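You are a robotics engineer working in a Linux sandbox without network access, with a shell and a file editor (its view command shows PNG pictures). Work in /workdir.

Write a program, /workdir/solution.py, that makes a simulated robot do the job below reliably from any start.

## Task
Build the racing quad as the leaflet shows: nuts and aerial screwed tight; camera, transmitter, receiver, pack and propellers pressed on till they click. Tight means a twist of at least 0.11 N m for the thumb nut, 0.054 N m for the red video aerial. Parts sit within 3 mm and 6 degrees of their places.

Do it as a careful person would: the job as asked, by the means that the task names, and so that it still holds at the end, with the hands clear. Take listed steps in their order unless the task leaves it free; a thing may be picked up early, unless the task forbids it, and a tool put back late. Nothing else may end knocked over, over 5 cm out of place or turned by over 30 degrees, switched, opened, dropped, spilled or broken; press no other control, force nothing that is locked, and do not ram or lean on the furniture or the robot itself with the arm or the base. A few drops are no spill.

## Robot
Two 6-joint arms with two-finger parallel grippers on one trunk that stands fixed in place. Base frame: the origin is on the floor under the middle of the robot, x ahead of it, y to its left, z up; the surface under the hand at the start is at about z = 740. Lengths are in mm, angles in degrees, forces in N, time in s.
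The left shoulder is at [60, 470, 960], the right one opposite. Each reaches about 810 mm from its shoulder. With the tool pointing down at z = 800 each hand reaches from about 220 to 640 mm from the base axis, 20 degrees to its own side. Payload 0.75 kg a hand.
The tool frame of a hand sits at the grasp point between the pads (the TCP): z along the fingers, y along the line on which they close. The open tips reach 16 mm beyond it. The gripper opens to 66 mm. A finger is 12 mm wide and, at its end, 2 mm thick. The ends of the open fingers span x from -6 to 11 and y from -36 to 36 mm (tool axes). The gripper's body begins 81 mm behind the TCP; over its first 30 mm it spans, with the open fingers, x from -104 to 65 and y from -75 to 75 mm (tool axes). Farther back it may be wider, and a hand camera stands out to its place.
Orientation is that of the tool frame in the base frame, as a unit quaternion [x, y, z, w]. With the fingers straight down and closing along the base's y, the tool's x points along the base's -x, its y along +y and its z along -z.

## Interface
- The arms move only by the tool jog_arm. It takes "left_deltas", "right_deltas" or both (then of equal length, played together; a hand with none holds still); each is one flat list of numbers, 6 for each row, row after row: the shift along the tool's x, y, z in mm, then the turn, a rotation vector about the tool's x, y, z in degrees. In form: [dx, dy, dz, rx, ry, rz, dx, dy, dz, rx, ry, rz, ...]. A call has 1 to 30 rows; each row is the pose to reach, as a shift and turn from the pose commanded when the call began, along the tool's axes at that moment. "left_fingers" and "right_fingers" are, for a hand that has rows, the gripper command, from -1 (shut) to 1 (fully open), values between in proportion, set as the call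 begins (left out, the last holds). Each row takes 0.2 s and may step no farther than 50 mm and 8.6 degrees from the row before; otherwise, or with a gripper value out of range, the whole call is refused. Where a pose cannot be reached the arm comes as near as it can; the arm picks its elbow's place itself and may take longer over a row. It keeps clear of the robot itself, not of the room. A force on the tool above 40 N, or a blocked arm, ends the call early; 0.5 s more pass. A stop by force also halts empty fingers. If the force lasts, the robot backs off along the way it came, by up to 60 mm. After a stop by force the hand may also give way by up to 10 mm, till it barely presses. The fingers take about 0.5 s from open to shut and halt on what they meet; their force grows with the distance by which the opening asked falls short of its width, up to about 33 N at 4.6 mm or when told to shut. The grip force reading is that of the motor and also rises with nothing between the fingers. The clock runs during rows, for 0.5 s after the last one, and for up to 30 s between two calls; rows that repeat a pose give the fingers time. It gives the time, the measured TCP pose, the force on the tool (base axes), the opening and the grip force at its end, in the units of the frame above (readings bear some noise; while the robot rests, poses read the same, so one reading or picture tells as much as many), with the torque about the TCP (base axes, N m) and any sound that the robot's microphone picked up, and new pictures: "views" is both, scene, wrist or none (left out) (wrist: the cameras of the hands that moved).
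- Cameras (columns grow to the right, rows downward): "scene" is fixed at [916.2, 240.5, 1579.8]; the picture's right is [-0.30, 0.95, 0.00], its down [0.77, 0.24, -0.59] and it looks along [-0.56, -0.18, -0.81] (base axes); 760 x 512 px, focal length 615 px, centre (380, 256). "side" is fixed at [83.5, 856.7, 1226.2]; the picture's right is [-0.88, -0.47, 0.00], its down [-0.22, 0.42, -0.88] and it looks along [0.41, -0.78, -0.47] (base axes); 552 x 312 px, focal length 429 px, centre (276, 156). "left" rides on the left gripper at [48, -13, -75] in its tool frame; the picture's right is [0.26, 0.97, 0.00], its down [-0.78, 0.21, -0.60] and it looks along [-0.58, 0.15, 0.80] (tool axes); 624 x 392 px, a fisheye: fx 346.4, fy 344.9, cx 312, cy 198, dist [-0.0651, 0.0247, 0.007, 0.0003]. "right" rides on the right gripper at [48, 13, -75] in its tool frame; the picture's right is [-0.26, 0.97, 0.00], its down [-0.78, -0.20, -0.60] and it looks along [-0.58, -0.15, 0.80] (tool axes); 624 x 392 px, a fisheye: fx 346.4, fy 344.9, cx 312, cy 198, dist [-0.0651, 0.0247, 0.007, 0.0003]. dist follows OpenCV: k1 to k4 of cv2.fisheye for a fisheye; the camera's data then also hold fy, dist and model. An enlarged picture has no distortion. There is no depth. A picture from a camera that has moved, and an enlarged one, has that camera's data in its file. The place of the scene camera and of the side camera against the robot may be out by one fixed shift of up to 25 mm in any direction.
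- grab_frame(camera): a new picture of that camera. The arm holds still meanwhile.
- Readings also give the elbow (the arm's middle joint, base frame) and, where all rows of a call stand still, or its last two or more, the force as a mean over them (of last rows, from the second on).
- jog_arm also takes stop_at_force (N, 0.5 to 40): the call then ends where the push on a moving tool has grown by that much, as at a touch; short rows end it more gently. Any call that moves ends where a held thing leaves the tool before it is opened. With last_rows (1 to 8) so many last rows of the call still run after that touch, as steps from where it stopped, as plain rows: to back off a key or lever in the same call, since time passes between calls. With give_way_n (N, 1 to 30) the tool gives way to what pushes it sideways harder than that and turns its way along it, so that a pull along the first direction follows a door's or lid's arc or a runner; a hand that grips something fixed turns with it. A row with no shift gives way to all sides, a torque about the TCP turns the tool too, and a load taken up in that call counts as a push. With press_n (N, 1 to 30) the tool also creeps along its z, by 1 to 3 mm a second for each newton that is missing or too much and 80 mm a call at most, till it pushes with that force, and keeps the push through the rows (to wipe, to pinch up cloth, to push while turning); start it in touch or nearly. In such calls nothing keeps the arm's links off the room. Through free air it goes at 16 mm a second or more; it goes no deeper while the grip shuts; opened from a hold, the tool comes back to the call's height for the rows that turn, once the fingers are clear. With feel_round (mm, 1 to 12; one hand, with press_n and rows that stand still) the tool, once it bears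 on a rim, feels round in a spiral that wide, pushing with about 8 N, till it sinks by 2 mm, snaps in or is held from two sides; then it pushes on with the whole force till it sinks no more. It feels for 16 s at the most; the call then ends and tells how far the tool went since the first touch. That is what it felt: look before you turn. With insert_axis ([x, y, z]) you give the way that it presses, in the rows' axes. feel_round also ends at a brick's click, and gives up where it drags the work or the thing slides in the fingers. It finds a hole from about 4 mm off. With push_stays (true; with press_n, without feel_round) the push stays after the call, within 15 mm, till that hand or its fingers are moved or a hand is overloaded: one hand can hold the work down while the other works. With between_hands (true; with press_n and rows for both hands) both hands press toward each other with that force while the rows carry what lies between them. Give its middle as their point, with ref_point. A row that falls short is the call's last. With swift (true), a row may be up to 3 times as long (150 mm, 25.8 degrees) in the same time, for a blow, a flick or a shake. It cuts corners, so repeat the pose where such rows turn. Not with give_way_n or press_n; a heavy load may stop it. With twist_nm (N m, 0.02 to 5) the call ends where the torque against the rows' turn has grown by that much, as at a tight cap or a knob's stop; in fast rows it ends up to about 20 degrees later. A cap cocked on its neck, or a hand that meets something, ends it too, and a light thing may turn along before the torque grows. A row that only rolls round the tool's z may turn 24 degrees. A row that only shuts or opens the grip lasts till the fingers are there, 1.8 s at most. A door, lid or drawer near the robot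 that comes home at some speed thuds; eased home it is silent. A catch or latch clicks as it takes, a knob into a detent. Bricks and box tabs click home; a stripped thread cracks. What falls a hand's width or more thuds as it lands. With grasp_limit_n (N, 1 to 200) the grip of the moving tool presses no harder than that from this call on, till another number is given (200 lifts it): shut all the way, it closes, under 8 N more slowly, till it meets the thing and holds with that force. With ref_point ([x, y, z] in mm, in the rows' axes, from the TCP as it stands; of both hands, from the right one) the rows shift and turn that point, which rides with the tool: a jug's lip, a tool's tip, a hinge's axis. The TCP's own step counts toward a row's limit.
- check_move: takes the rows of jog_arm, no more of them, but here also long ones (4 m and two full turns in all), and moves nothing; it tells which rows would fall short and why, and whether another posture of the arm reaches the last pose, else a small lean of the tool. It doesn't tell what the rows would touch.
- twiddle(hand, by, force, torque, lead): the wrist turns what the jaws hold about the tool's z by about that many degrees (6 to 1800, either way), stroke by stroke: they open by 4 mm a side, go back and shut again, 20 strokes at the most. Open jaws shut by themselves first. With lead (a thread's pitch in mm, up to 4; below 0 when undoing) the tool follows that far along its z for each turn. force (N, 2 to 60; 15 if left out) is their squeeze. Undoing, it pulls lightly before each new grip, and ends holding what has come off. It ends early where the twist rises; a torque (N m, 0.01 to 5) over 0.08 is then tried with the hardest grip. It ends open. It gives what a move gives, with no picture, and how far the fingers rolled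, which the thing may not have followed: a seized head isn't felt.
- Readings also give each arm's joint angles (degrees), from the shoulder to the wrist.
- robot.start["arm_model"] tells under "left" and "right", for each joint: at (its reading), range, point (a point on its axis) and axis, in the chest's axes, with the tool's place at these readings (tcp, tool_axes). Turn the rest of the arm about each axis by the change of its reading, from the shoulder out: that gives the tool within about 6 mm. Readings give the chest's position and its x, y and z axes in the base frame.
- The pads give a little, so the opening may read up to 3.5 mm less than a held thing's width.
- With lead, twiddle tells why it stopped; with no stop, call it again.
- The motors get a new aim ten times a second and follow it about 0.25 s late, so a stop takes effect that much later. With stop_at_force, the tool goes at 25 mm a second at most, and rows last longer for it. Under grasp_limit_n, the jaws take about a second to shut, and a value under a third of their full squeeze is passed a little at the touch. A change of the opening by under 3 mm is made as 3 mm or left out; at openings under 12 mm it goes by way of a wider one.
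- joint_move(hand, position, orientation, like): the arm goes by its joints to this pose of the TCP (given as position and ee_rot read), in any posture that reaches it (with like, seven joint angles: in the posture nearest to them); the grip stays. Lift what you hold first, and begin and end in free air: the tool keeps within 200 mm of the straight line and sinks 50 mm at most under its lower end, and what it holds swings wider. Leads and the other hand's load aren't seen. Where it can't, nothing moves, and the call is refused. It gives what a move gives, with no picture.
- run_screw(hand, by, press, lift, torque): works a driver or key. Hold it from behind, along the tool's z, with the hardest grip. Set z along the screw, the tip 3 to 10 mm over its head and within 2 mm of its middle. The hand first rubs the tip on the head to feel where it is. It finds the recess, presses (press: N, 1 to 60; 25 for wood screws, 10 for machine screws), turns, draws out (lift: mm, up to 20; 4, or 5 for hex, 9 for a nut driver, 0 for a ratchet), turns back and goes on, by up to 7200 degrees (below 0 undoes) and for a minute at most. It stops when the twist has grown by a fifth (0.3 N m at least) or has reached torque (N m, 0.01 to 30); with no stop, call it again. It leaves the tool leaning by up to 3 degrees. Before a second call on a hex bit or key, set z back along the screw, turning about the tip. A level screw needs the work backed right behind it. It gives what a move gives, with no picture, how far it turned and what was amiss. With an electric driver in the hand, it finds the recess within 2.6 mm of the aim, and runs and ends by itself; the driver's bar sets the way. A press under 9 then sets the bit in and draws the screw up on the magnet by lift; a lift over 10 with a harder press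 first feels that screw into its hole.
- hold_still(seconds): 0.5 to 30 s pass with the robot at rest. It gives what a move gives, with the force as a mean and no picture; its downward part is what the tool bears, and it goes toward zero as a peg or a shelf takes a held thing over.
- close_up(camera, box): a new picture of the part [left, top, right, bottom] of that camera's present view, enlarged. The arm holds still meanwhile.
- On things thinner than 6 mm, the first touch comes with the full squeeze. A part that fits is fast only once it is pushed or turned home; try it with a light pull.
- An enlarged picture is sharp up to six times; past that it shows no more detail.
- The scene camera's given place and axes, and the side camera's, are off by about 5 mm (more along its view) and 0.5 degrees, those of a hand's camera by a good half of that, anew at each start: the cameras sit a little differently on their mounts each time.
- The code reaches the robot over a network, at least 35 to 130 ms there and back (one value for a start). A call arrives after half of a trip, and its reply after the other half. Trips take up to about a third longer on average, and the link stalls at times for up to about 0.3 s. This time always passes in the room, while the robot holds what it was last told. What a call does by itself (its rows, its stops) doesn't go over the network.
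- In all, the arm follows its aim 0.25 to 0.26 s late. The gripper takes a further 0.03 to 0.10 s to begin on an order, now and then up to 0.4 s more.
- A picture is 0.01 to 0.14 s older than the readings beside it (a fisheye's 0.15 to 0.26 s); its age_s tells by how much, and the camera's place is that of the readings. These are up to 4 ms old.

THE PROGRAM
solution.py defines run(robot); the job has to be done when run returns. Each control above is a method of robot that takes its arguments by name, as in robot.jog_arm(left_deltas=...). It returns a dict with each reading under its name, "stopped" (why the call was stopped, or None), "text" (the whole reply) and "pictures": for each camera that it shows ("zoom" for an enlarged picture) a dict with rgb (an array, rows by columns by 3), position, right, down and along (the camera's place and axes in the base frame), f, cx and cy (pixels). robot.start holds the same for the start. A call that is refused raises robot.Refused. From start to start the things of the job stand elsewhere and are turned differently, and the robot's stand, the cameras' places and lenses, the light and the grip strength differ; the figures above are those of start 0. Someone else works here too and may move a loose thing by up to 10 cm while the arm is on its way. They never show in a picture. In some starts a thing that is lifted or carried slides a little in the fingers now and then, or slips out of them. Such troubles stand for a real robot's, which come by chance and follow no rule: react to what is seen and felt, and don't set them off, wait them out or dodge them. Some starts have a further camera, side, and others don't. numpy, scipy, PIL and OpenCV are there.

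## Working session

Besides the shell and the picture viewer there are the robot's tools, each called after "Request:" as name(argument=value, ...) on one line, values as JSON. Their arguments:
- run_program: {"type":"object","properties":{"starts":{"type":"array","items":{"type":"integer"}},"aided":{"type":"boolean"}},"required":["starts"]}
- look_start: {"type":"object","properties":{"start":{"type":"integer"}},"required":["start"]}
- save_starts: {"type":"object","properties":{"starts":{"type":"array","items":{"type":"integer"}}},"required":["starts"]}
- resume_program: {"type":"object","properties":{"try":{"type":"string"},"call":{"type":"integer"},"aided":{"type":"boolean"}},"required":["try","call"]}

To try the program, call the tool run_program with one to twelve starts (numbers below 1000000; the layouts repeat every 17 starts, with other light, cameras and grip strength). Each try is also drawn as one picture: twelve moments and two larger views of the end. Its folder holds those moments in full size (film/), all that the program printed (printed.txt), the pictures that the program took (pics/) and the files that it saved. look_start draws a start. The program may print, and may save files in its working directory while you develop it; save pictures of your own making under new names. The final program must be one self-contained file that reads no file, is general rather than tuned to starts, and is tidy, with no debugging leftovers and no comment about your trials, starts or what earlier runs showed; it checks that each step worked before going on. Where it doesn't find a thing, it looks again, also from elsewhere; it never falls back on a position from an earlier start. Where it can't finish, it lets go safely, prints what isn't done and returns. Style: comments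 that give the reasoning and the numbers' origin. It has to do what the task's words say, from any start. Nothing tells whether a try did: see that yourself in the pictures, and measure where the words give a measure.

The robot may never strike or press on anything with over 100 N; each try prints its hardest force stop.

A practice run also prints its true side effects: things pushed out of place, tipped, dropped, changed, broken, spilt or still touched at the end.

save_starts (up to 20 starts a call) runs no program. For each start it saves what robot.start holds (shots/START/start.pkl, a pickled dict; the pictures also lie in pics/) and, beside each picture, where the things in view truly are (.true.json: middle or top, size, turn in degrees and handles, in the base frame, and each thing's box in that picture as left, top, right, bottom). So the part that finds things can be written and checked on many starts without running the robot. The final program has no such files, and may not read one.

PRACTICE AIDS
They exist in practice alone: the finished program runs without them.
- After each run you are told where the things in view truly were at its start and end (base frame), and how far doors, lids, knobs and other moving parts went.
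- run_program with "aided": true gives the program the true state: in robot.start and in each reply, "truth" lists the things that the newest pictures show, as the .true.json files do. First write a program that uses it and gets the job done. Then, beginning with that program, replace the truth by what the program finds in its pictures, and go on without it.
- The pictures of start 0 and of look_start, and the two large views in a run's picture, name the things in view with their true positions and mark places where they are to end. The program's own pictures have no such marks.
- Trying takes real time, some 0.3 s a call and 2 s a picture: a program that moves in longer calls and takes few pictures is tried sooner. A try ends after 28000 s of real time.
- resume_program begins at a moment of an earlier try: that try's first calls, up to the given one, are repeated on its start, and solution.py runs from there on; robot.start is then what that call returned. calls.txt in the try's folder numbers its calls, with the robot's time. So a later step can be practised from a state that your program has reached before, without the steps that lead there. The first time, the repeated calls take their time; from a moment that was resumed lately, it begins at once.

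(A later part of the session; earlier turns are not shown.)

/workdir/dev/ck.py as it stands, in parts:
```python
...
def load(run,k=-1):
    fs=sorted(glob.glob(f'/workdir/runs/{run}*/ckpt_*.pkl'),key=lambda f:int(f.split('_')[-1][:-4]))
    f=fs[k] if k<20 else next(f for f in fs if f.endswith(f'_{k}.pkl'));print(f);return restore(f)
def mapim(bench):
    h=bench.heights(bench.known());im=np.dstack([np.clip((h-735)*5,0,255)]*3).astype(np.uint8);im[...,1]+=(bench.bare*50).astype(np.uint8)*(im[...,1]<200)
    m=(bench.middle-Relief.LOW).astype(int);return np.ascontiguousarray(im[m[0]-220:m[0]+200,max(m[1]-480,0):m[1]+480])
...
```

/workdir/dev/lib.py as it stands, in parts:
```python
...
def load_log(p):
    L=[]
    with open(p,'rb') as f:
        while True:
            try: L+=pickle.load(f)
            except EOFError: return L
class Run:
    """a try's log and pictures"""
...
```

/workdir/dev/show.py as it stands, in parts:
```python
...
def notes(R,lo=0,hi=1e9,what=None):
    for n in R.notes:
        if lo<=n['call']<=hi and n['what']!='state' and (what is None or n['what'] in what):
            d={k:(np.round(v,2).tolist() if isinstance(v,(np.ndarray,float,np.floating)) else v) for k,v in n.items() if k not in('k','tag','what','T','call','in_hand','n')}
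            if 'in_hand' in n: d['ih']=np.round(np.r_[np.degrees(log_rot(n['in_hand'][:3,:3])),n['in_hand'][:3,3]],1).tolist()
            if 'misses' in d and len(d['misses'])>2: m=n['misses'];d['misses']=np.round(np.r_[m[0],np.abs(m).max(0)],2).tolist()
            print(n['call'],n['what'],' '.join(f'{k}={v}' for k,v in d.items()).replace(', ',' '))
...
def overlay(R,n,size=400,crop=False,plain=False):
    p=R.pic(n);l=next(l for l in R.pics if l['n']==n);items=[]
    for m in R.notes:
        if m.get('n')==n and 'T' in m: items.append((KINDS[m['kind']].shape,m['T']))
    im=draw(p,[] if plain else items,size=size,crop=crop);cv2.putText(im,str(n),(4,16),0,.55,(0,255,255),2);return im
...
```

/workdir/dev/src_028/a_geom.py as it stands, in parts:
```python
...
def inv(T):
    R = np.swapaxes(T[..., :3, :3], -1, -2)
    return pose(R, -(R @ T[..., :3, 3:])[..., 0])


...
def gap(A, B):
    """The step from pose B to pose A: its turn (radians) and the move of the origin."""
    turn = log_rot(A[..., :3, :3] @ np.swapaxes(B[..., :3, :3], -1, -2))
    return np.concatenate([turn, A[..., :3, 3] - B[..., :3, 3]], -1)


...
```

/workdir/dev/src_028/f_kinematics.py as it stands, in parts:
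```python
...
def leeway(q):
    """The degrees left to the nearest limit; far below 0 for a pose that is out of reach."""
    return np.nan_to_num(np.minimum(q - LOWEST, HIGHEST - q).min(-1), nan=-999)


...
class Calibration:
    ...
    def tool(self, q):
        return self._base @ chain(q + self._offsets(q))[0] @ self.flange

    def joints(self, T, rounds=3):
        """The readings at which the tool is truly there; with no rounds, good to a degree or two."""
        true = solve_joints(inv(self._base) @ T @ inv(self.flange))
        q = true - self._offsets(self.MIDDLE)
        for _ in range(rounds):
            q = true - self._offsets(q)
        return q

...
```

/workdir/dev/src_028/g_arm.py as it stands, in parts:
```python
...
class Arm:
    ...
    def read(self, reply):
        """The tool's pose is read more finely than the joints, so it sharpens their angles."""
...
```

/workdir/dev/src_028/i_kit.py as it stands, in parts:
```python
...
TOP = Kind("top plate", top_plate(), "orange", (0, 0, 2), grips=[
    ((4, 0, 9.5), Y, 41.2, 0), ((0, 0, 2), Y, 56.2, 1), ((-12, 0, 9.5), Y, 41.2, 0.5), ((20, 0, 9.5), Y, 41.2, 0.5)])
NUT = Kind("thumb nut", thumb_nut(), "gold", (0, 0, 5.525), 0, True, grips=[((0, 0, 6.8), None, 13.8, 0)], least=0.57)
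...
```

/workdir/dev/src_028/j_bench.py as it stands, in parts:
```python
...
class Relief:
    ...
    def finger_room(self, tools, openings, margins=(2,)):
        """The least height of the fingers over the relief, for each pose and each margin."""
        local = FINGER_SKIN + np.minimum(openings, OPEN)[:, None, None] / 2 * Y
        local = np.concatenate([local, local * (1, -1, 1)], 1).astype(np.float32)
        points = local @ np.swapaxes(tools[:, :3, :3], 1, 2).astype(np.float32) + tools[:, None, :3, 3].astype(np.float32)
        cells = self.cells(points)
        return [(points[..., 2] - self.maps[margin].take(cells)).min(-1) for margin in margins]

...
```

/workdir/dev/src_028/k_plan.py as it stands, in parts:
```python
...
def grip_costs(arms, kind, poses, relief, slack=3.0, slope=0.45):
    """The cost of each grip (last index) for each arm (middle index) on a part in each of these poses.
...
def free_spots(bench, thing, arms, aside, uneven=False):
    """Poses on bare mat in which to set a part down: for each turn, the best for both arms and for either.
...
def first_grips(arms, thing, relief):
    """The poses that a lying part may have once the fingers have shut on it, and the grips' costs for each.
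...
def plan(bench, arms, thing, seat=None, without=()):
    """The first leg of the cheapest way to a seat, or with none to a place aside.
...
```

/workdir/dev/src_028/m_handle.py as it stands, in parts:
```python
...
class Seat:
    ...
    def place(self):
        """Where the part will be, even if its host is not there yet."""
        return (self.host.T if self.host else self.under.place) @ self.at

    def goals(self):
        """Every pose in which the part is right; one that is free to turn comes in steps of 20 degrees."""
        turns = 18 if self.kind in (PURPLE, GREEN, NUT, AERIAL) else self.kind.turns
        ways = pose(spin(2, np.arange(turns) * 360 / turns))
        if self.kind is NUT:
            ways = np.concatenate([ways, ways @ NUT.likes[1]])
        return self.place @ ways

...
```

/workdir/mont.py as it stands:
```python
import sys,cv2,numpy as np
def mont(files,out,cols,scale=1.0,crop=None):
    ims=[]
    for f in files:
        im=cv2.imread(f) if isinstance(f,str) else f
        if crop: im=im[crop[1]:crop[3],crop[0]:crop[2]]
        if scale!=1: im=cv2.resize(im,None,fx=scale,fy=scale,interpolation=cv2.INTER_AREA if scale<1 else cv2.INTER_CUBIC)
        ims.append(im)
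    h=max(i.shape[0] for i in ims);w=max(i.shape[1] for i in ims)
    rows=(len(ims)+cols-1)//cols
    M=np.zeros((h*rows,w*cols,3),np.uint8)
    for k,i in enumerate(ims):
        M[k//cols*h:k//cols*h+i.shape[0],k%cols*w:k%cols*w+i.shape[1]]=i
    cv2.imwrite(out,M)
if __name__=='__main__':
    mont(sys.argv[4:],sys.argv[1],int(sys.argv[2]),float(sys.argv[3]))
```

```bash
cd /workdir && cat > dev/t_wall.py <<'E'
exec(open('/workdir/dev/lib.py').read())
import collections
D={}
for d in sorted(glob.glob('/workdir/runs/%s_start*'%sys.argv[1])):
    L=load_log(d+'/log.pkl');calls={l['n']:l for l in L if l['k']=='call'}
    ts={n:l['r'].get('time_s') for n,l in calls.items()};t=0
    for n in sorted(ts): t=ts[n] or t;ts[n]=t
    ck=sorted((int(f.split('_')[-1][:-4]),os.path.getmtime(f)) for f in glob.glob(d+'/ckpt_*'))
    names={l['call']:l['name'] for l in L if l['k']=='note' and l['what']=='state'}
    pics=np.cumsum([0]+[calls[n]['name']=='close_up' for n in sorted(calls)])
    D[d[-2:]]=[(n,w,ts[n],pics[n],names.get(n,'?')) for n,w in ck]
    by=collections.Counter();cn=collections.Counter();last=0
    for l in L:
        if l['k']=='send': by[l['by']]+=l['t']-last;cn[l['by']]+=1;last=l['t']
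    print(d[-2:],'pics',pics[-1],{k:(cn[k],int(v)) for k,v in by.most_common()})
S=collections.defaultdict(list)
for s,c in D.items():
    for a,b in zip(c,c[1:]):
        act=np.mean([sum(cc[-1][1]>t for cc in D.values()) for t in np.linspace(a[1],b[1],5)])
        S[b[4]].append((b[0]-a[0],b[1]-a[1],b[2]-a[2],b[3]-a[3],act))
        if act<8 and b[2]>a[2]: print(s,b[4],'act',round(act,1),'wall/robot',round((b[1]-a[1])/(b[2]-a[2]),1),end='; ')
print()
for k,v in S.items():
    v=np.array(v);t=v.sum(0);print(f'{k:18s} per start: calls {t[0]/len(D):.0f} wall {t[1]/len(D)/60:.0f} min robot {t[2]/len(D):.0f} pics {t[3]/len(D):.0f} wall/robot {t[1]/t[2]:.1f} act {v[:,4].mean():.1f}')
E
python3 dev/t_wall.py 028
```

```text
34 pics 322 {'follow': (497, 2177), 'settle': (238, 675), 'swing': (124, 488), 'fingers': (239, 355), 'creep': (35, 73), 'press': (36, 59), 'measure_fingers': (2, 2)}
35 pics 413 {'follow': (637, 2614), 'settle': (298, 843), 'swing': (132, 504), 'fingers': (269, 392), 'creep': (50, 104), 'press': (48, 81), 'measure_fingers': (2, 2)}
37 pics 374 {'follow': (559, 2445), 'settle': (240, 711), 'swing': (95, 406), 'fingers': (215, 378), 'creep': (33, 75), 'press': (41, 72), 'measure_fingers': (2, 2)}
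38 pics 292 {'follow': (466, 2040), 'settle': (242, 713), 'swing': (132, 507), 'fingers': (238, 384), 'creep': (39, 88), 'press': (38, 67), 'measure_fingers': (2, 2)}
40 pics 320 {'follow': (443, 1995), 'settle': (196, 555), 'swing': (90, 461), 'fingers': (187, 269), 'creep': (37, 80), 'press': (44, 73), 'measure_fingers': (2, 2)}
41 pics 356 {'follow': (549, 2297), 'settle': (256, 719), 'swing': (104, 467), 'fingers': (210, 309), 'creep': (40, 82), 'press': (45, 74), 'measure_fingers': (2, 2)}
42 pics 333 {'follow': (528, 2293), 'settle': (254, 722), 'swing': (156, 541), 'fingers': (273, 412), 'creep': (44, 89), 'press': (42, 71), 'measure_fingers': (2, 2)}
43 pics 296 {'follow': (385, 1747), 'settle': (136, 401), 'fingers': (112, 181), 'swing': (27, 100), 'creep': (30, 64), 'press': (31, 53), 'measure_fingers': (2, 2)}
45 pics 345 {'follow': (509, 2274), 'settle': (248, 718), 'swing': (132, 504), 'fingers': (245, 441), 'press': (80, 137), 'creep': (40, 87), 'measure_fingers': (2, 2)}
48 pics 347 {'follow': (493, 2220), 'settle': (219, 634), 'swing': (88, 468), 'fingers': (206, 315), 'press': (148, 252), 'creep': (62, 124), 'measure_fingers': (2, 2)}
49 pics 651 {'follow': (887, 3885), 'settle': (310, 906), 'fingers': (177, 278), 'swing': (48, 250), 'creep': (46, 97), 'press': (22, 39), 'measure_fingers': (2, 2)}
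34 purple propeller act 7.0 wall/robot 2.7; 35 aerial act 7.4 wall/robot 4.1; 35 purple propeller act 5.0 wall/robot 2.8; 35 green propeller act 4.2 wall/robot 3.0; 35 green propeller act 4.0 wall/robot 2.3; 35 purple propeller act 2.8 wall/robot 2.1; 37 purple propeller act 7.8 wall/robot 2.9; 38 green propeller act 7.8 wall/robot 3.2; 38 purple propeller act 6.6 wall/robot 2.6; 42 aerial act 7.4 wall/robot 4.6; 42 purple propeller act 4.8 wall/robot 3.0; 42 green propeller act 4.0 wall/robot 2.4; 42 green propeller act 4.0 wall/robot 1.9; 42 purple propeller act 3.4 wall/robot 2.2; 45 purple propeller act 7.8 wall/robot 3.6; 45 green propeller act 5.6 wall/robot 3.6; 45 green propeller act 4.8 wall/robot 3.4; 45 purple propeller act 3.8 wall/robot 2.6; 48 green propeller act 5.6 wall/robot 3.5; 48 purple propeller act 4.8 wall/robot 2.7; 49 thumb nut act 5.0 wall/robot 2.3; 49 receiver act 1.8 wall/robot 1.7; 
clear              per start: calls 44 wall 7 min robot 139 pics 13 wall/robot 3.1 act 11.0
motor arm          per start: calls 174 wall 28 min robot 406 pics 55 wall/robot 4.1 act 11.0
speed controller   per start: calls 48 wall 8 min robot 103 pics 15 wall/robot 4.9 act 11.0
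flight controller  per start: calls 46 wall 8 min robot 101 pics 15 wall/robot 4.5 act 11.0
transmitter        per start: calls 69 wall 11 min robot 158 pics 18 wall/robot 4.3 act 11.0
camera             per start: calls 62 wall 10 min robot 144 pics 17 wall/robot 4.2 act 11.0
top plate          per start: calls 57 wall 9 min robot 125 pics 18 wall/robot 4.2 act 11.0
thumb nut          per start: calls 624 wall 161 min robot 1625 pics 89 wall/robot 5.9 act 10.4
receiver           per start: calls 62 wall 6 min robot 143 pics 21 wall/robot 2.6 act 9.0
pack               per start: calls 41 wall 6 min robot 90 pics 11 wall/robot 4.1 act 9.8
aerial             per start: calls 141 wall 30 min robot 377 pics 14 wall/robot 4.7 act 9.3
purple propeller   per start: calls 110 wall 12 min robot 237 pics 29 wall/robot 3.1 act 7.5
green propeller    per start: calls 89 wall 11 min robot 186 pics 22 wall/robot 3.5 act 7.5
```

```bash
cd /workdir && python3 dev/t_tot.py 028_start34 028_start35 028_start37 028_start38 028_start40 028_start41 028_start42 028_start45 028_start48 2>&1 | awk '{printf "%s %s ...",$1,$2; for(i=NF-3;i<=NF;i++) printf " %s",$i; print ""}'; cat dev/t_tot.py
```

```text
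028_start34 lean0 ... 2164/0.12 2175/0.26S 2175/0.26S 2176/0.25S
028_start34 lean0 ... 2197/0.22S 2198/0.15 2208/0.24S 2209/0.23S
028_start34 lean15 ... 2194/0.11 2197/0.17S 2198/0.24S 2200/0.24S
028_start34 lean5 ... 2178/0.07 2191/0.22S 2198/0.21S 2198/0.21S
028_start34 lean20 ... 1433/0.10S 1442/0.16S 1442/0.16S 1442/0.12S
028_start35 lean0 ... 2185/0.20 2191/0.18S 2192/0.15S 2193/0.16S
028_start35 lean0 ... 2184/0.22S 2184/0.20S 2185/0.20 2187/0.14S
028_start35 lean15 ... 2185/0.15 2186/0.09S 2187/0.11S 2187/0.09S
028_start35 lean25 ... 2183/0.16 2185/0.12S 2185/0.11S 2185/0.16S
028_start35 lean30 ... 1430/0.04 1443/0.08S 1444/0.19S 1444/0.15S
028_start37 lean0 ... 2175/0.18S 2176/0.24S 2177/0.17 2177/0.14S
028_start37 lean0 ... 2173/0.12 2185/0.21S 2185/0.20S 2185/0.22S
028_start37 lean10 ... 2201/0.18S 2203/0.21S 2203/0.18 2204/0.07S
028_start37 lean25 ... 1443/0.07S 1443/0.03 1443/0.05 1444/0.11S
028_start38 lean0 ... 2186/0.20 2191/0.16S 2192/0.20S 2193/0.18S
028_start38 lean0 ... 2179/0.20 2180/0.11S 2180/0.11S 2181/0.04S
028_start38 lean15 ... 2180/0.09S 2182/0.15S 2182/0.20 2183/0.10S
028_start38 lean15 ... 2185/0.13 2187/0.12S 2187/0.10S 2188/0.12S
028_start38 lean30 ... 1427/0.03 1440/0.13S 1440/0.14S 1440/0.09S
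028_start40 lean0 ... 2177/0.19 2181/0.15S 2181/0.17S 2181/0.14S
028_start40 lean0 ... 2186/0.13 2194/0.15S 2194/0.16S 2195/0.17S
028_start40 lean0 ... 2172/0.13 2178/0.15S 2179/0.17S 2180/0.21S
028_start40 lean0 ... 2185/0.13 2193/0.12S 2192/0.18S 2193/0.16S
028_start40 lean5 ... 1427/0.05 1441/0.10S 1442/0.13S 1442/0.16S
028_start41 lean0 ... 2169/0.19 2172/0.17S 2174/0.20S 2175/0.20S
028_start41 lean0 ... 2177/0.17 2185/0.20S 2187/0.25S 2188/0.25S
028_start41 lean0 ... 2170/0.21S 2172/0.18 2174/0.12S 2175/0.10S
028_start41 lean10 ... 2183/0.20S 2184/0.20 2184/0.09S 2185/0.10S
028_start41 lean15 ... 1420/0.03 1434/0.09S 1442/0.10S 1442/0.15S
028_start42 lean0 ... 2186/0.19 2191/0.19S 2192/0.18S 2192/0.17S
028_start42 lean0 ... 2186/0.17 2186/0.03S 2187/0.12S 2187/0.10S
028_start42 lean25 ... 2324/0.01 2324/0.17S 2324/0.15S 2324/0.19S
028_start42 lean15 ... 2171/-0.04 2174/0.21S 2175/0.19 2175/0.13S
028_start42 lean30 ... 1433/0.06 1444/0.10S 1444/0.15S 1444/0.11S
028_start45 lean0 ... 2173/0.15 2185/0.29S 2185/0.22S 2186/0.24S
028_start45 lean0 ... 2179/0.23S 2183/0.19 2191/0.27S 2192/0.24S
028_start45 lean10 ... 2202/0.19 2205/0.23S 2206/0.23S 2206/0.23S
028_start45 lean15 ... 2226/0.08 2227/0.11S 2227/0.13S 2230/0.11S
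028_start45 lean30 ... 1428/0.07S 1441/0.09S 1441/0.12S 1441/0.13S
028_start48 lean0 ... 2173/0.13 2184/0.24S 2185/0.21S 2185/0.20S
028_start48 lean0 ... 2209/0.16 2210/0.09S 2210/0.08S 2210/0.06S
028_start48 lean0 ... 2176/0.21S 2176/0.17 2183/0.25S 2185/0.20S
028_start48 lean0 ... 2172/0.16 2178/0.17 2178/0.03S 2178/0.07S
028_start48 lean0 ... 1431/0.08S 1444/0.13S 1444/0.11S 1444/0.11S
"""true total turn of each screwed part: RUN..."""
exec(open('/workdir/dev/lib.py').read())
for name in sys.argv[1:]:
    R=Run(name);C={c['n']:c['r'] for c in R.calls};S={s['n']:s for s in R.sends};tot=None;rows=[]
    def flush():
        if rows: print(name,f'lean{lean:.0f}',' '.join(rows[-9:]))
    last_left=-1e9
    for n in R.notes:
        if n['what']=='stroke': ln=n['lean']
        if n['what']!='turn': continue
        t=C[n['call']].get('truth',[]);p=S[n['call']]['tool'][:3,3]
        nut=min((x for x in t if x['name'].startswith(('thumb','red video'))),key=lambda x:norm(x['centre']-p))
        host=next(x for x in t if x['name'].startswith('top' if nut['name'][0]=='t' else 'video'))
        y=nut['yaw']-host['yaw']
        if n['left']>last_left+500:
            flush();rows=[];tot=n['step']
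        else:
            d=(yl-y)%360
            d-=360*round((d-n['step'])/360);tot+=d
        yl=y;last_left=n['left'];lean=ln
        rows.append(f"{tot:.0f}/{n['twist']:.2f}{'S'*bool(n['slipped'])}")
    flush()
```

```bash
cd /workdir; python3 dev/show.py 028_start49 636 700 | cut -c1-200; grep -o "\[659\].*" runs/028_start49/printed.txt | head -2; echo ---43; python3 dev/show.py 028_start43 554 620 leg,noplan,grip,error | cut -c1-160; echo ---37; python3 dev/show.py 028_start37 983 1214 leg,noplan,grip,error,stroke,check,engage,fallen,hover | cut -c1-170
```

```text
637 turn left=-70 step=15 twist=0.1 width=12.9 force=[-0.8 -0.2 4.7] miss=[0.38 0.26 -0.5] off=[-0.46 0.17 -0.99] slipped=True slips=2
644 sight q=0.85 off=[0.0 -0.0 -0.0 -0.88 -0.98 0.1]
648 leg kind=thumb nut seat=True side=right cost=0.63 direct=True
651 hover q=0.76 off=[0.0 -0.0 -0.0 0.01 -0.04 -0.03]
656 grip width=15.4 expected=13.8 high=-1.31
658 weigh q=0.76 kind=thumb nut ih=[132.5 111.3 10.9 2.6 1.2 18.6]
661 weigh q=0.74 kind=thumb nut ih=[132.3 110.8 11.8 4.1 0.7 19.1]
669 sight q=0.47 off=[0.0 -0.01 0.0 0.74 -0.06 -0.05]
673 leg kind=thumb nut seat=True side=right cost=0.47 direct=True
675 hover q=0.79 off=[-0.0 -0.0 0.0 -0.21 0.08 -0.07]
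681 grip width=12.2 expected=13.8 high=-2.01
683 weigh q=0.72 kind=thumb nut ih=[-110.4 132.0 -8.7 0.9 0.0 16.1]
686 weigh q=0.74 kind=thumb nut ih=[-110.2 131.7 -8.8 0.8 0.1 15.9]
698 weigh q=0.75 kind=thumb nut ih=[-110.1 131.6 -8.9 0.9 0.1 15.9]
698 aim misses=[[1.72 1.01 -1.65]] tries=0
[659] STOPPED stopped in row 6 (right hand): the arm was blocked (hand on something outside); the comman
---43
559 noplan kind=top plate
563 leg kind=pack seat=False side=right cost=1.15 direct=True
568 grip width=33.2 expected=34.0 high=-1.03
581 noplan kind=top plate
585 leg kind=receiver seat=False side=left cost=3.27 direct=True
590 grip width=21.1 expected=22.0 high=0.14
603 noplan kind=top plate
608 leg kind=thumb nut seat=False side=right cost=0.15 direct=True
612 grip width=12.2 expected=13.8 high=-1.17
---37
991 leg kind=thumb nut seat=True side=right cost=2.55 direct=True
993 hover q=0.47 off=[0.0 -0.0 0.0 -0.06 -0.08 -0.07]
997 grip width=12.7 expected=13.8 high=-0.04
1020 leg kind=thumb nut seat=True side=right cost=2.54 direct=True
1022 hover q=0.71 off=[0.0 -0.0 -0.0 -0.11 -0.01 -0.08]
1024 grip width=12.0 expected=13.8 high=-0.62
1047 leg kind=thumb nut seat=True side=right cost=2.64 direct=True
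1050 hover q=0.46 off=[-0.0 0.0 0.0 0.14 0.03 -0.1]
1054 grip width=12.0 expected=13.8 high=0.57
1070 leg kind=thumb nut seat=True side=right cost=2.52 direct=True
1072 hover q=0.5 off=[0.0 -0.0 0.0 -0.01 0.09 -0.04]
1074 grip width=12.5 expected=13.8 high=-0.2
1090 leg kind=thumb nut seat=True side=right cost=2.57 direct=True
1093 hover q=0.44 off=[0.0 -0.0 -0.0 -0.02 -0.04 -0.1]
1095 grip width=12.0 expected=13.8 high=0.3
1111 leg kind=thumb nut seat=True side=right cost=2.53 direct=True
1114 hover q=0.49 off=[-0.0 -0.0 0.0 0.08 -0.1 -0.05]
1118 grip width=12.7 expected=13.8 high=-0.35
1134 leg kind=thumb nut seat=True side=right cost=2.59 direct=True
1137 hover q=0.42 off=[0.0 -0.0 0.0 0.03 -0.03 -0.09]
1141 grip width=12.7 expected=13.8 high=-0.33
1157 leg kind=thumb nut seat=True side=right cost=2.81 direct=True
1159 hover q=0.43 off=[0.0 0.0 0.0 0.02 0.0 -0.12]
1165 grip width=12.0 expected=13.8 high=0.08
1181 leg kind=thumb nut seat=True side=right cost=2.93 direct=True
1183 hover q=0.61 off=[-0.0 -0.0 -0.0 -0.03 0.03 -0.06]
1185 grip width=12.7 expected=13.8 high=-0.06
1201 leg kind=thumb nut seat=True side=right cost=2.94 direct=True
1204 hover q=0.49 off=[-0.0 -0.0 -0.0 0.12 -0.12 -0.02]
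1206 grip width=12.2 expected=13.8 high=-0.42
```

```bash
cd /workdir && cat dev/tr.py dev/tz.py dev/ck.py; python3 - <<'E'
exec(open('/workdir/dev/lib.py').read())
R=Run('028_start49')
for c in R.calls:
    if 652<=c['n']<=668:
        r=c['r'];t={x['name']+str(i):x for i,x in enumerate(r.get('truth',[]))}
        s=next((s for s in R.sends if s['n']==c['n']),None)
        top=next((x for x in t.values() if x['name'].startswith('top')),None)
        print(c['n'],c['name'],s and (s['by'],s['side'],s['tool'][:3,3].round(0),s['q'].round(0),s['force'].round(0),s['width']),top and (top['centre'],top['yaw'],top['tilt']),r.get('stopped'))
E
```

```text
exec(open('/workdir/dev/lib.py').read())
R=Run(sys.argv[1]);lo,hi=int(sys.argv[2]),int(sys.argv[3]);nm=sys.argv[4]
S={s['n']:s for s in R.sends}
for c in R.calls:
    if lo<=c['n']<=hi:
        r=c['r'];t=[(np.array(x['centre']).round().astype(int).tolist(),round(x['yaw']),x['tilt']) for x in r.get('truth',[]) if x['name'].startswith(nm)]
        s=S.get(c['n']);sd=s['side'] if s else ''
        print(c['n'],c['name'][:5],s['by'] if s else '',sd[:1],*( [s['tool'][:3,3].round(1),s['tool'][:3,2].round(2),s['tool'][:3,1].round(2),'F',s['force'].round(),'w',s['width'],'gf',r[sd+'_grip_force']] if s else []),t,(r.get('stopped') or '')[:40],r.get('heard') or '')
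exec(open('/workdir/dev/lib.py').read())
R=Run(sys.argv[1]);lo,hi=int(sys.argv[2]),int(sys.argv[3]);nm=sys.argv[4] if len(sys.argv)>4 else 'top'
C={c['n']:c['r'] for c in R.calls};p0=None
for s in R.sends:
    if lo<=s['n']<=hi:
        t=next(x for x in C[s['n']]['truth'] if x['name'].startswith(nm));p=chain(s['q'])[0];p=apply(p,PAD*Z);a=apply(chain(s['aim'])[0],PAD*Z)
        if p0 is None: p0=p
        print(s['n'],s['by'][:5],'p',*(p-p0).round(1),'aim',*(a-p0).round(1),'q-aim',*(s['q']-s['aim']).round(1),'F',*s['force'].round().astype(int),nm,*map(int,t['centre']),round(t['yaw']),t['tilt'],C[s['n']].get('heard') or '')
exec(open('/workdir/dev/show.py').read().split("if __name__")[0])
exec(open('/workdir/dev/logwrap.py').read())
class _Dummy: n=0
_R[0]=_Dummy()
def load(run,k=-1):
    fs=sorted(glob.glob(f'/workdir/runs/{run}*/ckpt_*.pkl'),key=lambda f:int(f.split('_')[-1][:-4]))
    f=fs[k] if k<20 else next(f for f in fs if f.endswith(f'_{k}.pkl'));print(f);return restore(f)
def mapim(bench):
    h=bench.heights(bench.known());im=np.dstack([np.clip((h-735)*5,0,255)]*3).astype(np.uint8);im[...,1]+=(bench.bare*50).astype(np.uint8)*(im[...,1]<200)
    m=(bench.middle-Relief.LOW).astype(int);return np.ascontiguousarray(im[m[0]-220:m[0]+200,max(m[1]-480,0):m[1]+480])
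class Refused(Exception): pass
652 jog_arm ('settle', 'right', array([ 478., -255.,  767.]), array([ 25.,  36.,  97.,  14.,  42., 124.]), array([-1.,  0.,  1.]), 24.2) ([529.0, -51.0, 793.0], -90.0, 0) None
653 jog_arm ('follow', 'right', array([ 477., -258.,  791.]), array([ 23.,  34.,  96.,  16.,  47., 125.]), array([ 0.,  0., -2.]), 24.2) ([529.0, -51.0, 793.0], -90.0, 0) None
654 jog_arm ('settle', 'right', array([ 478., -257.,  769.]), array([ 24.,  35.,  97.,  14.,  42., 124.]), array([0., 0., 1.]), 24.2) ([529.0, -51.0, 793.0], -90.0, 0) None
655 jog_arm ('creep', 'right', array([ 477., -257.,  766.]), array([ 24.,  36.,  97.,  14.,  41., 124.]), array([-1., -1.,  3.]), 24.2) ([529.0, -51.0, 793.0], -90.0, 0) None
656 jog_arm ('fingers', 'right', array([ 475., -256.,  766.]), array([ 25.,  36.,  97.,  14.,  42., 123.]), array([-6., -3.,  7.]), 15.4) ([529.0, -51.0, 793.0], -90.0, 0) None
657 jog_arm ('follow', 'right', array([ 460., -255.,  767.]), array([ 26.,  36.,  97.,  13.,  46., 125.]), array([  8.,   7., -20.]), 15.3) ([518.0, -52.0, 793.0], -91.0, 0) None
658 close_up None ([518.0, -52.0, 793.0], -91.0, 0) None
659 jog_arm ('follow', 'right', array([ 454., -259.,  773.]), array([ 25.,  35.,  97.,  13.,  49., 125.]), array([0., 1., 1.]), 12.2) ([513.0, -54.0, 793.0], -92.0, 0) stopped in row 6 (right hand): the arm was blocked (hand on something outside); the commanded pose is now the measured one
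660 jog_arm ('follow', 'right', array([ 444., -287.,  784.]), array([ 21.,  30., 105.,  17.,  44., 117.]), array([ 3.,  1., -2.]), 12.2) ([513.0, -54.0, 793.0], -92.0, 0) None
661 close_up None ([513.0, -54.0, 793.0], -92.0, 0) None
662 jog_arm ('follow', 'right', array([ 448., -289.,  790.]), array([ 21.,  28., 106.,  17.,  44., 117.]), array([ 3.,  1., -1.]), 12.2) ([513.0, -54.0, 793.0], -92.0, 0) None
663 jog_arm ('settle', 'right', array([ 445., -287.,  768.]), array([ 22.,  31., 107.,  16.,  39., 116.]), array([-6., -4., 17.]), 12.2) ([513.0, -54.0, 793.0], -92.0, 0) None
664 jog_arm ('fingers', 'right', array([ 445., -287.,  766.]), array([ 22.,  31., 107.,  16.,  39., 116.]), array([-7., -3., 19.]), 22.8) ([513.0, -54.0, 793.0], -92.0, 0) None
665 jog_arm ('follow', 'right', array([ 442., -288.,  797.]), array([ 23.,  27., 107.,  14.,  44., 119.]), array([ 0.,  0., -2.]), 24.3) ([513.0, -54.0, 793.0], -92.0, 0) None
666 jog_arm ('follow', 'right', array([442., -40., 857.]), array([ 51.,  34.,  84., -10.,  35., 116.]), array([-2., -3.,  0.]), 65.9) ([513.0, -54.0, 793.0], -92.0, 0) None
667 close_up None ([513.0, -54.0, 793.0], -92.0, 0) None
668 jog_arm ('follow', 'right', array([507., -68., 858.]), array([ 34.,  46.,  62.,  33.,  60., 150.]), array([-3., -2.,  1.]), 65.9) ([513.0, -54.0, 793.0], -92.0, 0) None
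```

```bash
cd /workdir && python3 - <<'E'
exec(open('/workdir/dev/show.py').read().split("if __name__")[0])
A=Run('028_start49');B=Run('028_start37')
ims=[overlay(A,n,400,plain=True) for n in (651,658,661)]+[overlay(B,n,400,plain=True) for n in [p['n'] for p in B.pics if 992<p['n']<1012][:3]]
mont(ims,'pics/m.png',3,1)
notes(B,990,1020)
E
python3 dev/tr.py 028_start37 992 1015 thumb | cut -c1-110; python3 dev/tr.py 028_start49 650 660 thumb | cut -c1-230
```

```text
991 leg kind=thumb nut seat=True side=right cost=2.55 direct=True
993 hover q=0.47 off=[0.0 -0.0 0.0 -0.06 -0.08 -0.07]
997 grip width=12.7 expected=13.8 high=-0.04
999 weigh q=0.62 kind=thumb nut ih=[-105.7 125.8 -17.8 0.5 0.0 18.7]
1006 sight q=0.8 off=[-0.0 -0.0 0.0 -0.12 -0.07 0.24]
1020 leg kind=thumb nut seat=True side=right cost=2.54 direct=True
992 jog_a follow r [ 514.5 -235.1  794.1] [-0.11 -0.32 -0.94] [-0.96  0.29  0.01] F [ 4.  3. -1.] w 23.7 gf 0.
993 close   [([493, -231, 754], -16, 0), ([427, -27, 795], 161, 0), ([533, -74, 795], 121, 0), ([425, -69, 795
994 jog_a settle r [ 514.5 -233.7  766.1] [-0.08 -0.33 -0.94] [-0.97  0.24 -0.  ] F [ 0. -0.  1.] w 23.7 gf 0.
995 jog_a follow r [ 514.5 -235.4  794.5] [-0.11 -0.31 -0.94] [-0.95  0.3   0.01] F [ 1.  1. -2.] w 23.7 gf 0.
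996 jog_a settle r [ 515.4 -234.5  766.4] [-0.08 -0.33 -0.94] [-0.97  0.24  0.  ] F [ 1. -0.  1.] w 23.7 gf 0.
997 jog_a fingers r [ 515.  -234.2  766.2] [-0.08 -0.33 -0.94] [-0.97  0.23  0.  ] F [-1. -1.  1.] w 12.7 gf 3
998 jog_a follow r [ 514.4 -234.   799.7] [-0.08 -0.34 -0.94] [-0.97  0.23  0.  ] F [-0.  1. -2.] w 12.7 gf 33
999 close   [([492, -231, 789], -17, 0), ([427, -27, 795], 161, 0), ([533, -74, 795], 121, 0), ([425, -69, 795
1000 jog_a follow r [ 514.  -234.4  819.5] [-0.08 -0.34 -0.94] [-0.97  0.23  0.  ] F [ 0. -0. -1.] w 12.7 gf 3
1001 jog_a fingers r [ 515.2 -233.5  823.2] [-0.07 -0.34 -0.94] [-0.97  0.22 -0.  ] F [ 1.  0. -1.] w 65.9 gf 
1002 jog_a follow r [ 514.2 -234.3  851.6] [-0.08 -0.34 -0.94] [-0.97  0.23 -0.  ] F [ 1.  0. -2.] w 65.9 gf 0
1003 jog_a follow r [532.5 -65.1 864.7] [ 0.25  0.03 -0.97] [-0.95 -0.2  -0.25] F [1. 1. 1.] w 65.9 gf 0.1 [([
1004 close   [([492, -231, 754], -17, 0), ([427, -27, 795], 161, 0), ([533, -74, 795], 121, 0), ([425, -69, 79
1005 jog_a follow r [507.  -21.8 853.7] [ 0.8  -0.22 -0.56] [ 0.08 -0.88  0.47] F [0. 1. 1.] w 65.9 gf 0.0 [([
1006 close   [([492, -231, 754], -17, 0), ([427, -27, 795], 161, 0), ([533, -74, 795], 121, 0), ([425, -69, 79
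1007 jog_a follow r [ 497.5 -156.2  884.1] [ 0.42 -0.59 -0.69] [-0.03 -0.77  0.64] F [ 0.  0. -1.] w 65.9 gf 0
1008 close   [([492, -231, 754], -17, 0), ([427, -27, 795], 161, 0), ([533, -74, 795], 121, 0), ([425, -69, 79
1009 jog_a follow r [ 535.4 -286.9  889.2] [-0.3  -0.39 -0.87] [-0.54 -0.68  0.49] F [-5. -3. -1.] w 65.9 gf 0
1010 close   [([492, -231, 754], -17, 0), ([427, -27, 795], 161, 0), ([533, -74, 795], 121, 0), ([425, -69, 79
1011 jog_a follow r [ 375.2 -137.   879.1] [ 0.65 -0.53 -0.54] [-0.58 -0.81  0.1 ] F [ 1.  3. -1.] w 65.9 gf 0
1012 close   [([492, -231, 754], -17, 0), ([427, -27, 795], 161, 0), ([533, -74, 795], 121, 0), ([425, -69, 79
1013 jog_a follow r [ 533.3 -106.5  884. ] [ 0.56 -0.46 -0.7 ] [ 0.17 -0.76  0.63] F [-3. -4.  0.] w 65.9 gf 0
1014 close   [([492, -231, 754], -17, 0), ([427, -27, 795], 161, 0), ([533, -74, 795], 121, 0), ([425, -69, 79
1015 jog_a follow r [ 609.4 -336.6  900.4] [-0.1  -0.09 -0.99] [-0.68 -0.72  0.13] F [ 1.  0. -1.] w 65.9 gf 0
650 jog_a follow r [ 478.  -258.2  793.5] [ 0.01  0.19 -0.98] [ 0.95 -0.3  -0.05] F [ 0.  0. -1.] w 24.2 gf 0.0 [([469, -242, 754], -163, 0), ([369, -107, 745], -46, 0), ([371, -220, 745], -146, 0), ([476, -71, 795], 172, 0)]  
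651 close   [([469, -242, 754], -163, 0), ([369, -107, 745], -46, 0), ([371, -220, 745], -146, 0), ([476, -71, 795], 172, 0)]  
652 jog_a settle r [ 478.2 -255.5  766.9] [ 0.05  0.17 -0.98] [ 0.97 -0.25  0.  ] F [-1.  0.  1.] w 24.2 gf 0.1 [([469, -242, 754], -163, 0), ([369, -107, 745], -46, 0), ([371, -220, 745], -146, 0), ([476, -71, 795], 172, 0)]  
653 jog_a follow r [ 477.  -257.9  790.7] [ 0.01  0.19 -0.98] [ 0.95 -0.29 -0.05] F [ 0.  0. -2.] w 24.2 gf 0.1 [([469, -242, 754], -163, 0), ([369, -107, 745], -46, 0), ([371, -220, 745], -146, 0), ([476, -71, 795], 172, 0)]  
654 jog_a settle r [ 477.7 -257.1  769. ] [ 0.05  0.17 -0.98] [ 0.97 -0.26  0.  ] F [0. 0. 1.] w 24.2 gf 0.1 [([469, -242, 754], -163, 0), ([369, -107, 745], -46, 0), ([371, -220, 745], -146, 0), ([476, -71, 795], 172, 0)]  
655 jog_a creep r [ 476.5 -256.8  765.9] [ 0.05  0.17 -0.98] [ 0.97 -0.26  0.  ] F [-1. -1.  3.] w 24.2 gf 0.0 [([469, -242, 754], -163, 0), ([369, -107, 745], -46, 0), ([371, -220, 745], -146, 0), ([476, -71, 795], 172, 0)]  
656 jog_a fingers r [ 474.8 -256.2  765.9] [ 0.04  0.17 -0.99] [ 0.97 -0.25 -0.01] F [-6. -3.  7.] w 15.4 gf 23.4 [([468, -240, 755], -170, 1), ([369, -107, 745], -46, 0), ([371, -220, 745], -146, 0), ([476, -71, 795], 172, 0)]  
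657 jog_a follow r [ 460.  -255.3  766.9] [-0.03  0.14 -0.99] [ 0.97 -0.24 -0.06] F [  8.   7. -20.] w 15.3 gf 23.6 [([453, -240, 755], -171, 2), ([361, -106, 745], -42, 0), ([359, -218, 745], -152, 0), ([464, -71, 796], 171, 0)] 
658 close   [([453, -240, 755], -171, 2), ([361, -106, 745], -42, 0), ([359, -218, 745], -152, 0), ([464, -71, 796], 171, 0)]  
659 jog_a follow r [ 453.6 -259.2  773.2] [-0.05  0.13 -0.99] [ 0.97 -0.22 -0.08] F [0. 1. 1.] w 12.2 gf 24.0 [([449, -241, 759], -172, 6), ([356, -107, 745], -42, 0), ([353, -218, 745], -159, 0), ([460, -73, 795], 171, 0)] stoppe
660 jog_a follow r [ 444.2 -287.3  783.7] [-0.02  0.18 -0.98] [ 0.98 -0.21 -0.06] F [ 3.  1. -2.] w 12.2 gf 24.4 [([439, -269, 770], -171, 4), ([356, -107, 745], -42, 0), ([353, -218, 745], -159, 0), ([460, -73, 795], 171, 0)]  
```

View /workdir/pics/m.png

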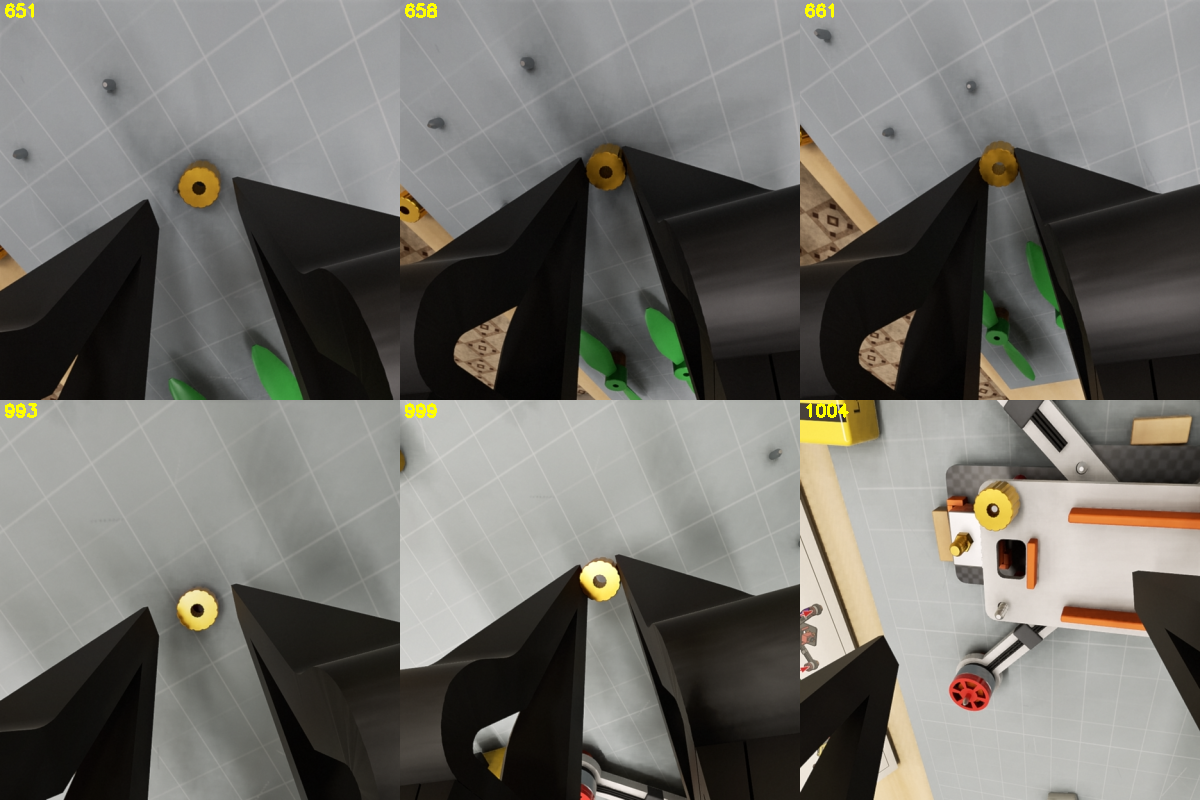

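```bash
cd /workdir && cat > /tmp/d37.py <<'E'
exec(open('/workdir/dev/ck.py').read())
b,seats=load('028_start37',983);R=Run('028_start37');seat=seats[12]
thing=next(t for t in b.bench.things if t.kind is NUT and not t.seat)
leg=plan(b.bench,b.arms,thing,seat);arm=leg.arm;g=NUT.grips.tools[leg.grip]
print('plan',leg.cost,arm.side,(leg.goal@g)[:3,2],leeway(arm.joints(leg.goal@g)))
for n in R.notes:
    if n['what']=='weigh' and 983<n['call']<1214:
        ih=n['in_hand'];tool=leg.goal[None]@inv(ih)
        print(n['call'],gap(ih,inv(g)).round(2),'room',b.bench.relief(thing).finger_room(tool,np.array([13.8]))[0][0].round(1),'lee',leeway(arm.joints(tool[0])).round(1),arm.joints(tool[0]).round())
print(seat.place[:3,3], thing.T.round(2), leg.goal.round(2))
E
python3 /tmp/d37.py 2>&1 | tail -22 | cut -c1-200
cat > /tmp/d43.py <<'E'
exec(open('/workdir/dev/ck.py').read())
for run,k in (('028_start43',554),('028_start49',452)):
    b,seats=load(run,k);seat=seats[8];thing=next(t for t in b.bench.things if t.kind is TOP);bench=b.bench
    relief=bench.relief(thing)
    starts,f=first_grips(b.arms,thing,relief);last=grip_costs(b.arms,TOP,seat.goals(),relief,0.5)
    spots=free_spots(bench,thing,b.arms,False);take=grip_costs(b.arms,TOP,spots,relief)
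    print(thing.T[:3,3],'first',f.min((0,2)),np.isfinite(f.min(0)).sum(1),'last',last.min((0,2)),np.isfinite(last.min(0)).sum(1),'spots',len(spots),take.min((0,2)) if len(spots) else None)
    cv2.imwrite(f'/tmp/{run}.png',mapim(bench))
cv2.imwrite('pics/m.png',np.vstack([cv2.imread('/tmp/028_start43.png'),cv2.imread('/tmp/028_start49.png')]))
E
python3 /tmp/d43.py; python3 dev/tr.py 028_start48 1258 1266 video | cut -c1-170; python3 dev/show.py 028_start43 955 1060 leg,noplan,grip,error,fallen,hover,check | cut -c1-140
```

```text
1059 [-0.7   0.01  1.98  0.07  0.09  1.07] room 2.4 lee -999.0 [nan nan nan nan nan nan]
1076 [ 0.71 -0.   -1.97  0.65  0.18  0.82] room 1.9 lee -999.0 [nan nan nan nan nan nan]
1079 [ 0.71 -0.   -1.97  0.69  0.19  0.77] room 1.9 lee -999.0 [nan nan nan nan nan nan]
1097 [ 0.12  0.   -0.32 -1.17  0.03  0.7 ] room 2.4 lee 6.9 [  48.   63.   36.  -15.   66. -128.]
1100 [ 0.12  0.   -0.32 -1.19  0.05  0.75] room 2.5 lee 6.8 [  48.   63.   36.  -15.   67. -128.]
1120 [-0.82  0.01  2.3  -0.32  0.04 -0.3 ] room 1.2 lee -999.0 [nan nan nan nan nan nan]
1123 [-0.82  0.01  2.3  -0.31  0.04 -0.32] room 1.2 lee -999.0 [nan nan nan nan nan nan]
1143 [-0.    0.   -0.   -0.76  0.    0.45] room 2.1 lee 12.6 [  46.   57.   47.   -9.   56. -150.]
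1146 [-0.    0.   -0.   -0.77  0.02  0.51] room 2.1 lee 12.5 [  46.   57.   47.   -9.   56. -150.]
1167 [-0.12 -0.    0.33 -0.86  0.07  0.52] room 2.1 lee -0.7 [  43.   55.   52.   -1.   51. -176.]
1170 [-0.12 -0.    0.33 -0.9   0.08  0.63] room 2.3 lee -0.7 [  43.   55.   52.   -1.   51. -176.]
1187 [ 0.23  0.01 -0.66  0.05  0.06  0.39] room 1.7 lee -999.0 [nan nan nan nan nan nan]
1190 [ 0.23  0.01 -0.66  0.08  0.08  0.4 ] room 1.7 lee -999.0 [nan nan nan nan nan nan]
1208 [-0.97 -0.    2.62  0.54  0.14  0.28] room 1.4 lee -999.0 [nan nan nan nan nan nan]
1211 [-0.96  0.    2.62  0.61  0.14  0.26] room 1.4 lee -999.0 [nan nan nan nan nan nan]
[554.71 -39.97 790.04] [[   1.      0.06    0.    513.11]
 [  -0.06    1.      0.   -241.28]
 [  -0.     -0.      1.    749.  ]
 [   0.      0.      0.      1.  ]] [[  0.77  -0.64   0.   554.71]
 [  0.64   0.77  -0.   -39.97]
 [ -0.     0.01   1.   790.04]
 [  0.     0.     0.     1.  ]]
/workdir/runs/028_start43/ckpt_554.pkl
[630.53 246.01 757.24] first [0.52  inf] [76  0] last [ inf 0.34] [ 0 58] spots 72 [0.07 0.07]
/workdir/runs/028_start49/ckpt_452.pkl
[630.55 246.06 757.18] first [0.49  inf] [76  0] last [ inf 0.34] [ 0 60] spots 80 [0.07 0.07]
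1258 jog_a fingers r [ 508.3 -136.1  816. ] [-0.16  0.48 -0.86] [-0.23  0.83  0.51] F [-1. -1.  0.] w 0.0 gf 23.3 [([501, -103, 771], -94, 0)]  
1259 jog_a settle r [ 503.9 -118.4  788.6] [-0.14  0.51 -0.85] [-0.22  0.82  0.53] F [2. 0. 1.] w 0.0 gf 23.8 [([501, -103, 771], -94, 0)]  
1260 jog_a creep r [ 504.5 -117.7  788.3] [-0.13  0.52 -0.84] [-0.22  0.82  0.53] F [1. 0. 3.] w 0.0 gf 24.0 [([501, -103, 771], -94, 0)]  
1261 jog_a press r [ 504.6 -117.7  787.9] [-0.13  0.52 -0.84] [-0.21  0.82  0.54] F [ 1. -1. 11.] w 0.0 gf 23.6 [([501, -103, 771], -94, 0)]  
1262 jog_a press r [ 504.9 -117.8  787.6] [-0.13  0.52 -0.84] [-0.21  0.82  0.54] F [-0. -1. 17.] w 0.0 gf 23.8 [([502, -103, 771], -94, 0)]  snap
1263 jog_a press r [ 504.7 -117.9  788.2] [-0.14  0.52 -0.84] [-0.22  0.82  0.54] F [-1. -1.  5.] w 0.0 gf 23.2 [([501, -103, 772], -94, 0)]  
1264 jog_a follow r [ 511.  -140.6  825.5] [-0.14  0.52 -0.84] [-0.22  0.81  0.54] F [ 4.  2. -2.] w 0.0 gf 23.4 [([501, -103, 772], -94, 0)]  
1265 jog_a follow r [ 368.6 -216.5  849.9] [-0.65  0.3  -0.7 ] [-0.36  0.68  0.63] F [ 3.  1. -1.] w 65.7 gf 0.0 [([502, -101, 771], -92, 0)]  pop
1266 close   [([502, -101, 771], -92, 0)]  
962 leg kind=purple propeller seat=True side=left cost=9.38 direct=False
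966 hover q=0.9 off=[0.0 -0.0 0.0 0.15 0.09 0.04]
968 grip width=11.8 expected=12.8 high=-0.41
994 noplan kind=purple propeller
998 leg kind=receiver seat=False side=left cost=0.15 direct=True
1000 hover q=0.69 off=[0.0 -0.0 0.0 -0.1 -0.01 0.26]
1004 grip width=21.5 expected=22.0 high=0.0
1019 noplan kind=purple propeller
1023 leg kind=receiver seat=False side=left cost=0.15 direct=True
1025 hover q=0.7 off=[0.0 -0.0 0.0 -0.03 -0.03 0.25]
1027 grip width=21.5 expected=22.0 high=-0.16
1042 noplan kind=purple propeller
1046 leg kind=receiver seat=False side=left cost=0.15 direct=True
1048 hover q=0.7 off=[0.0 -0.0 0.0 -0.05 -0.06 0.25]
1050 grip width=21.5 expected=22.0 high=0.12
```

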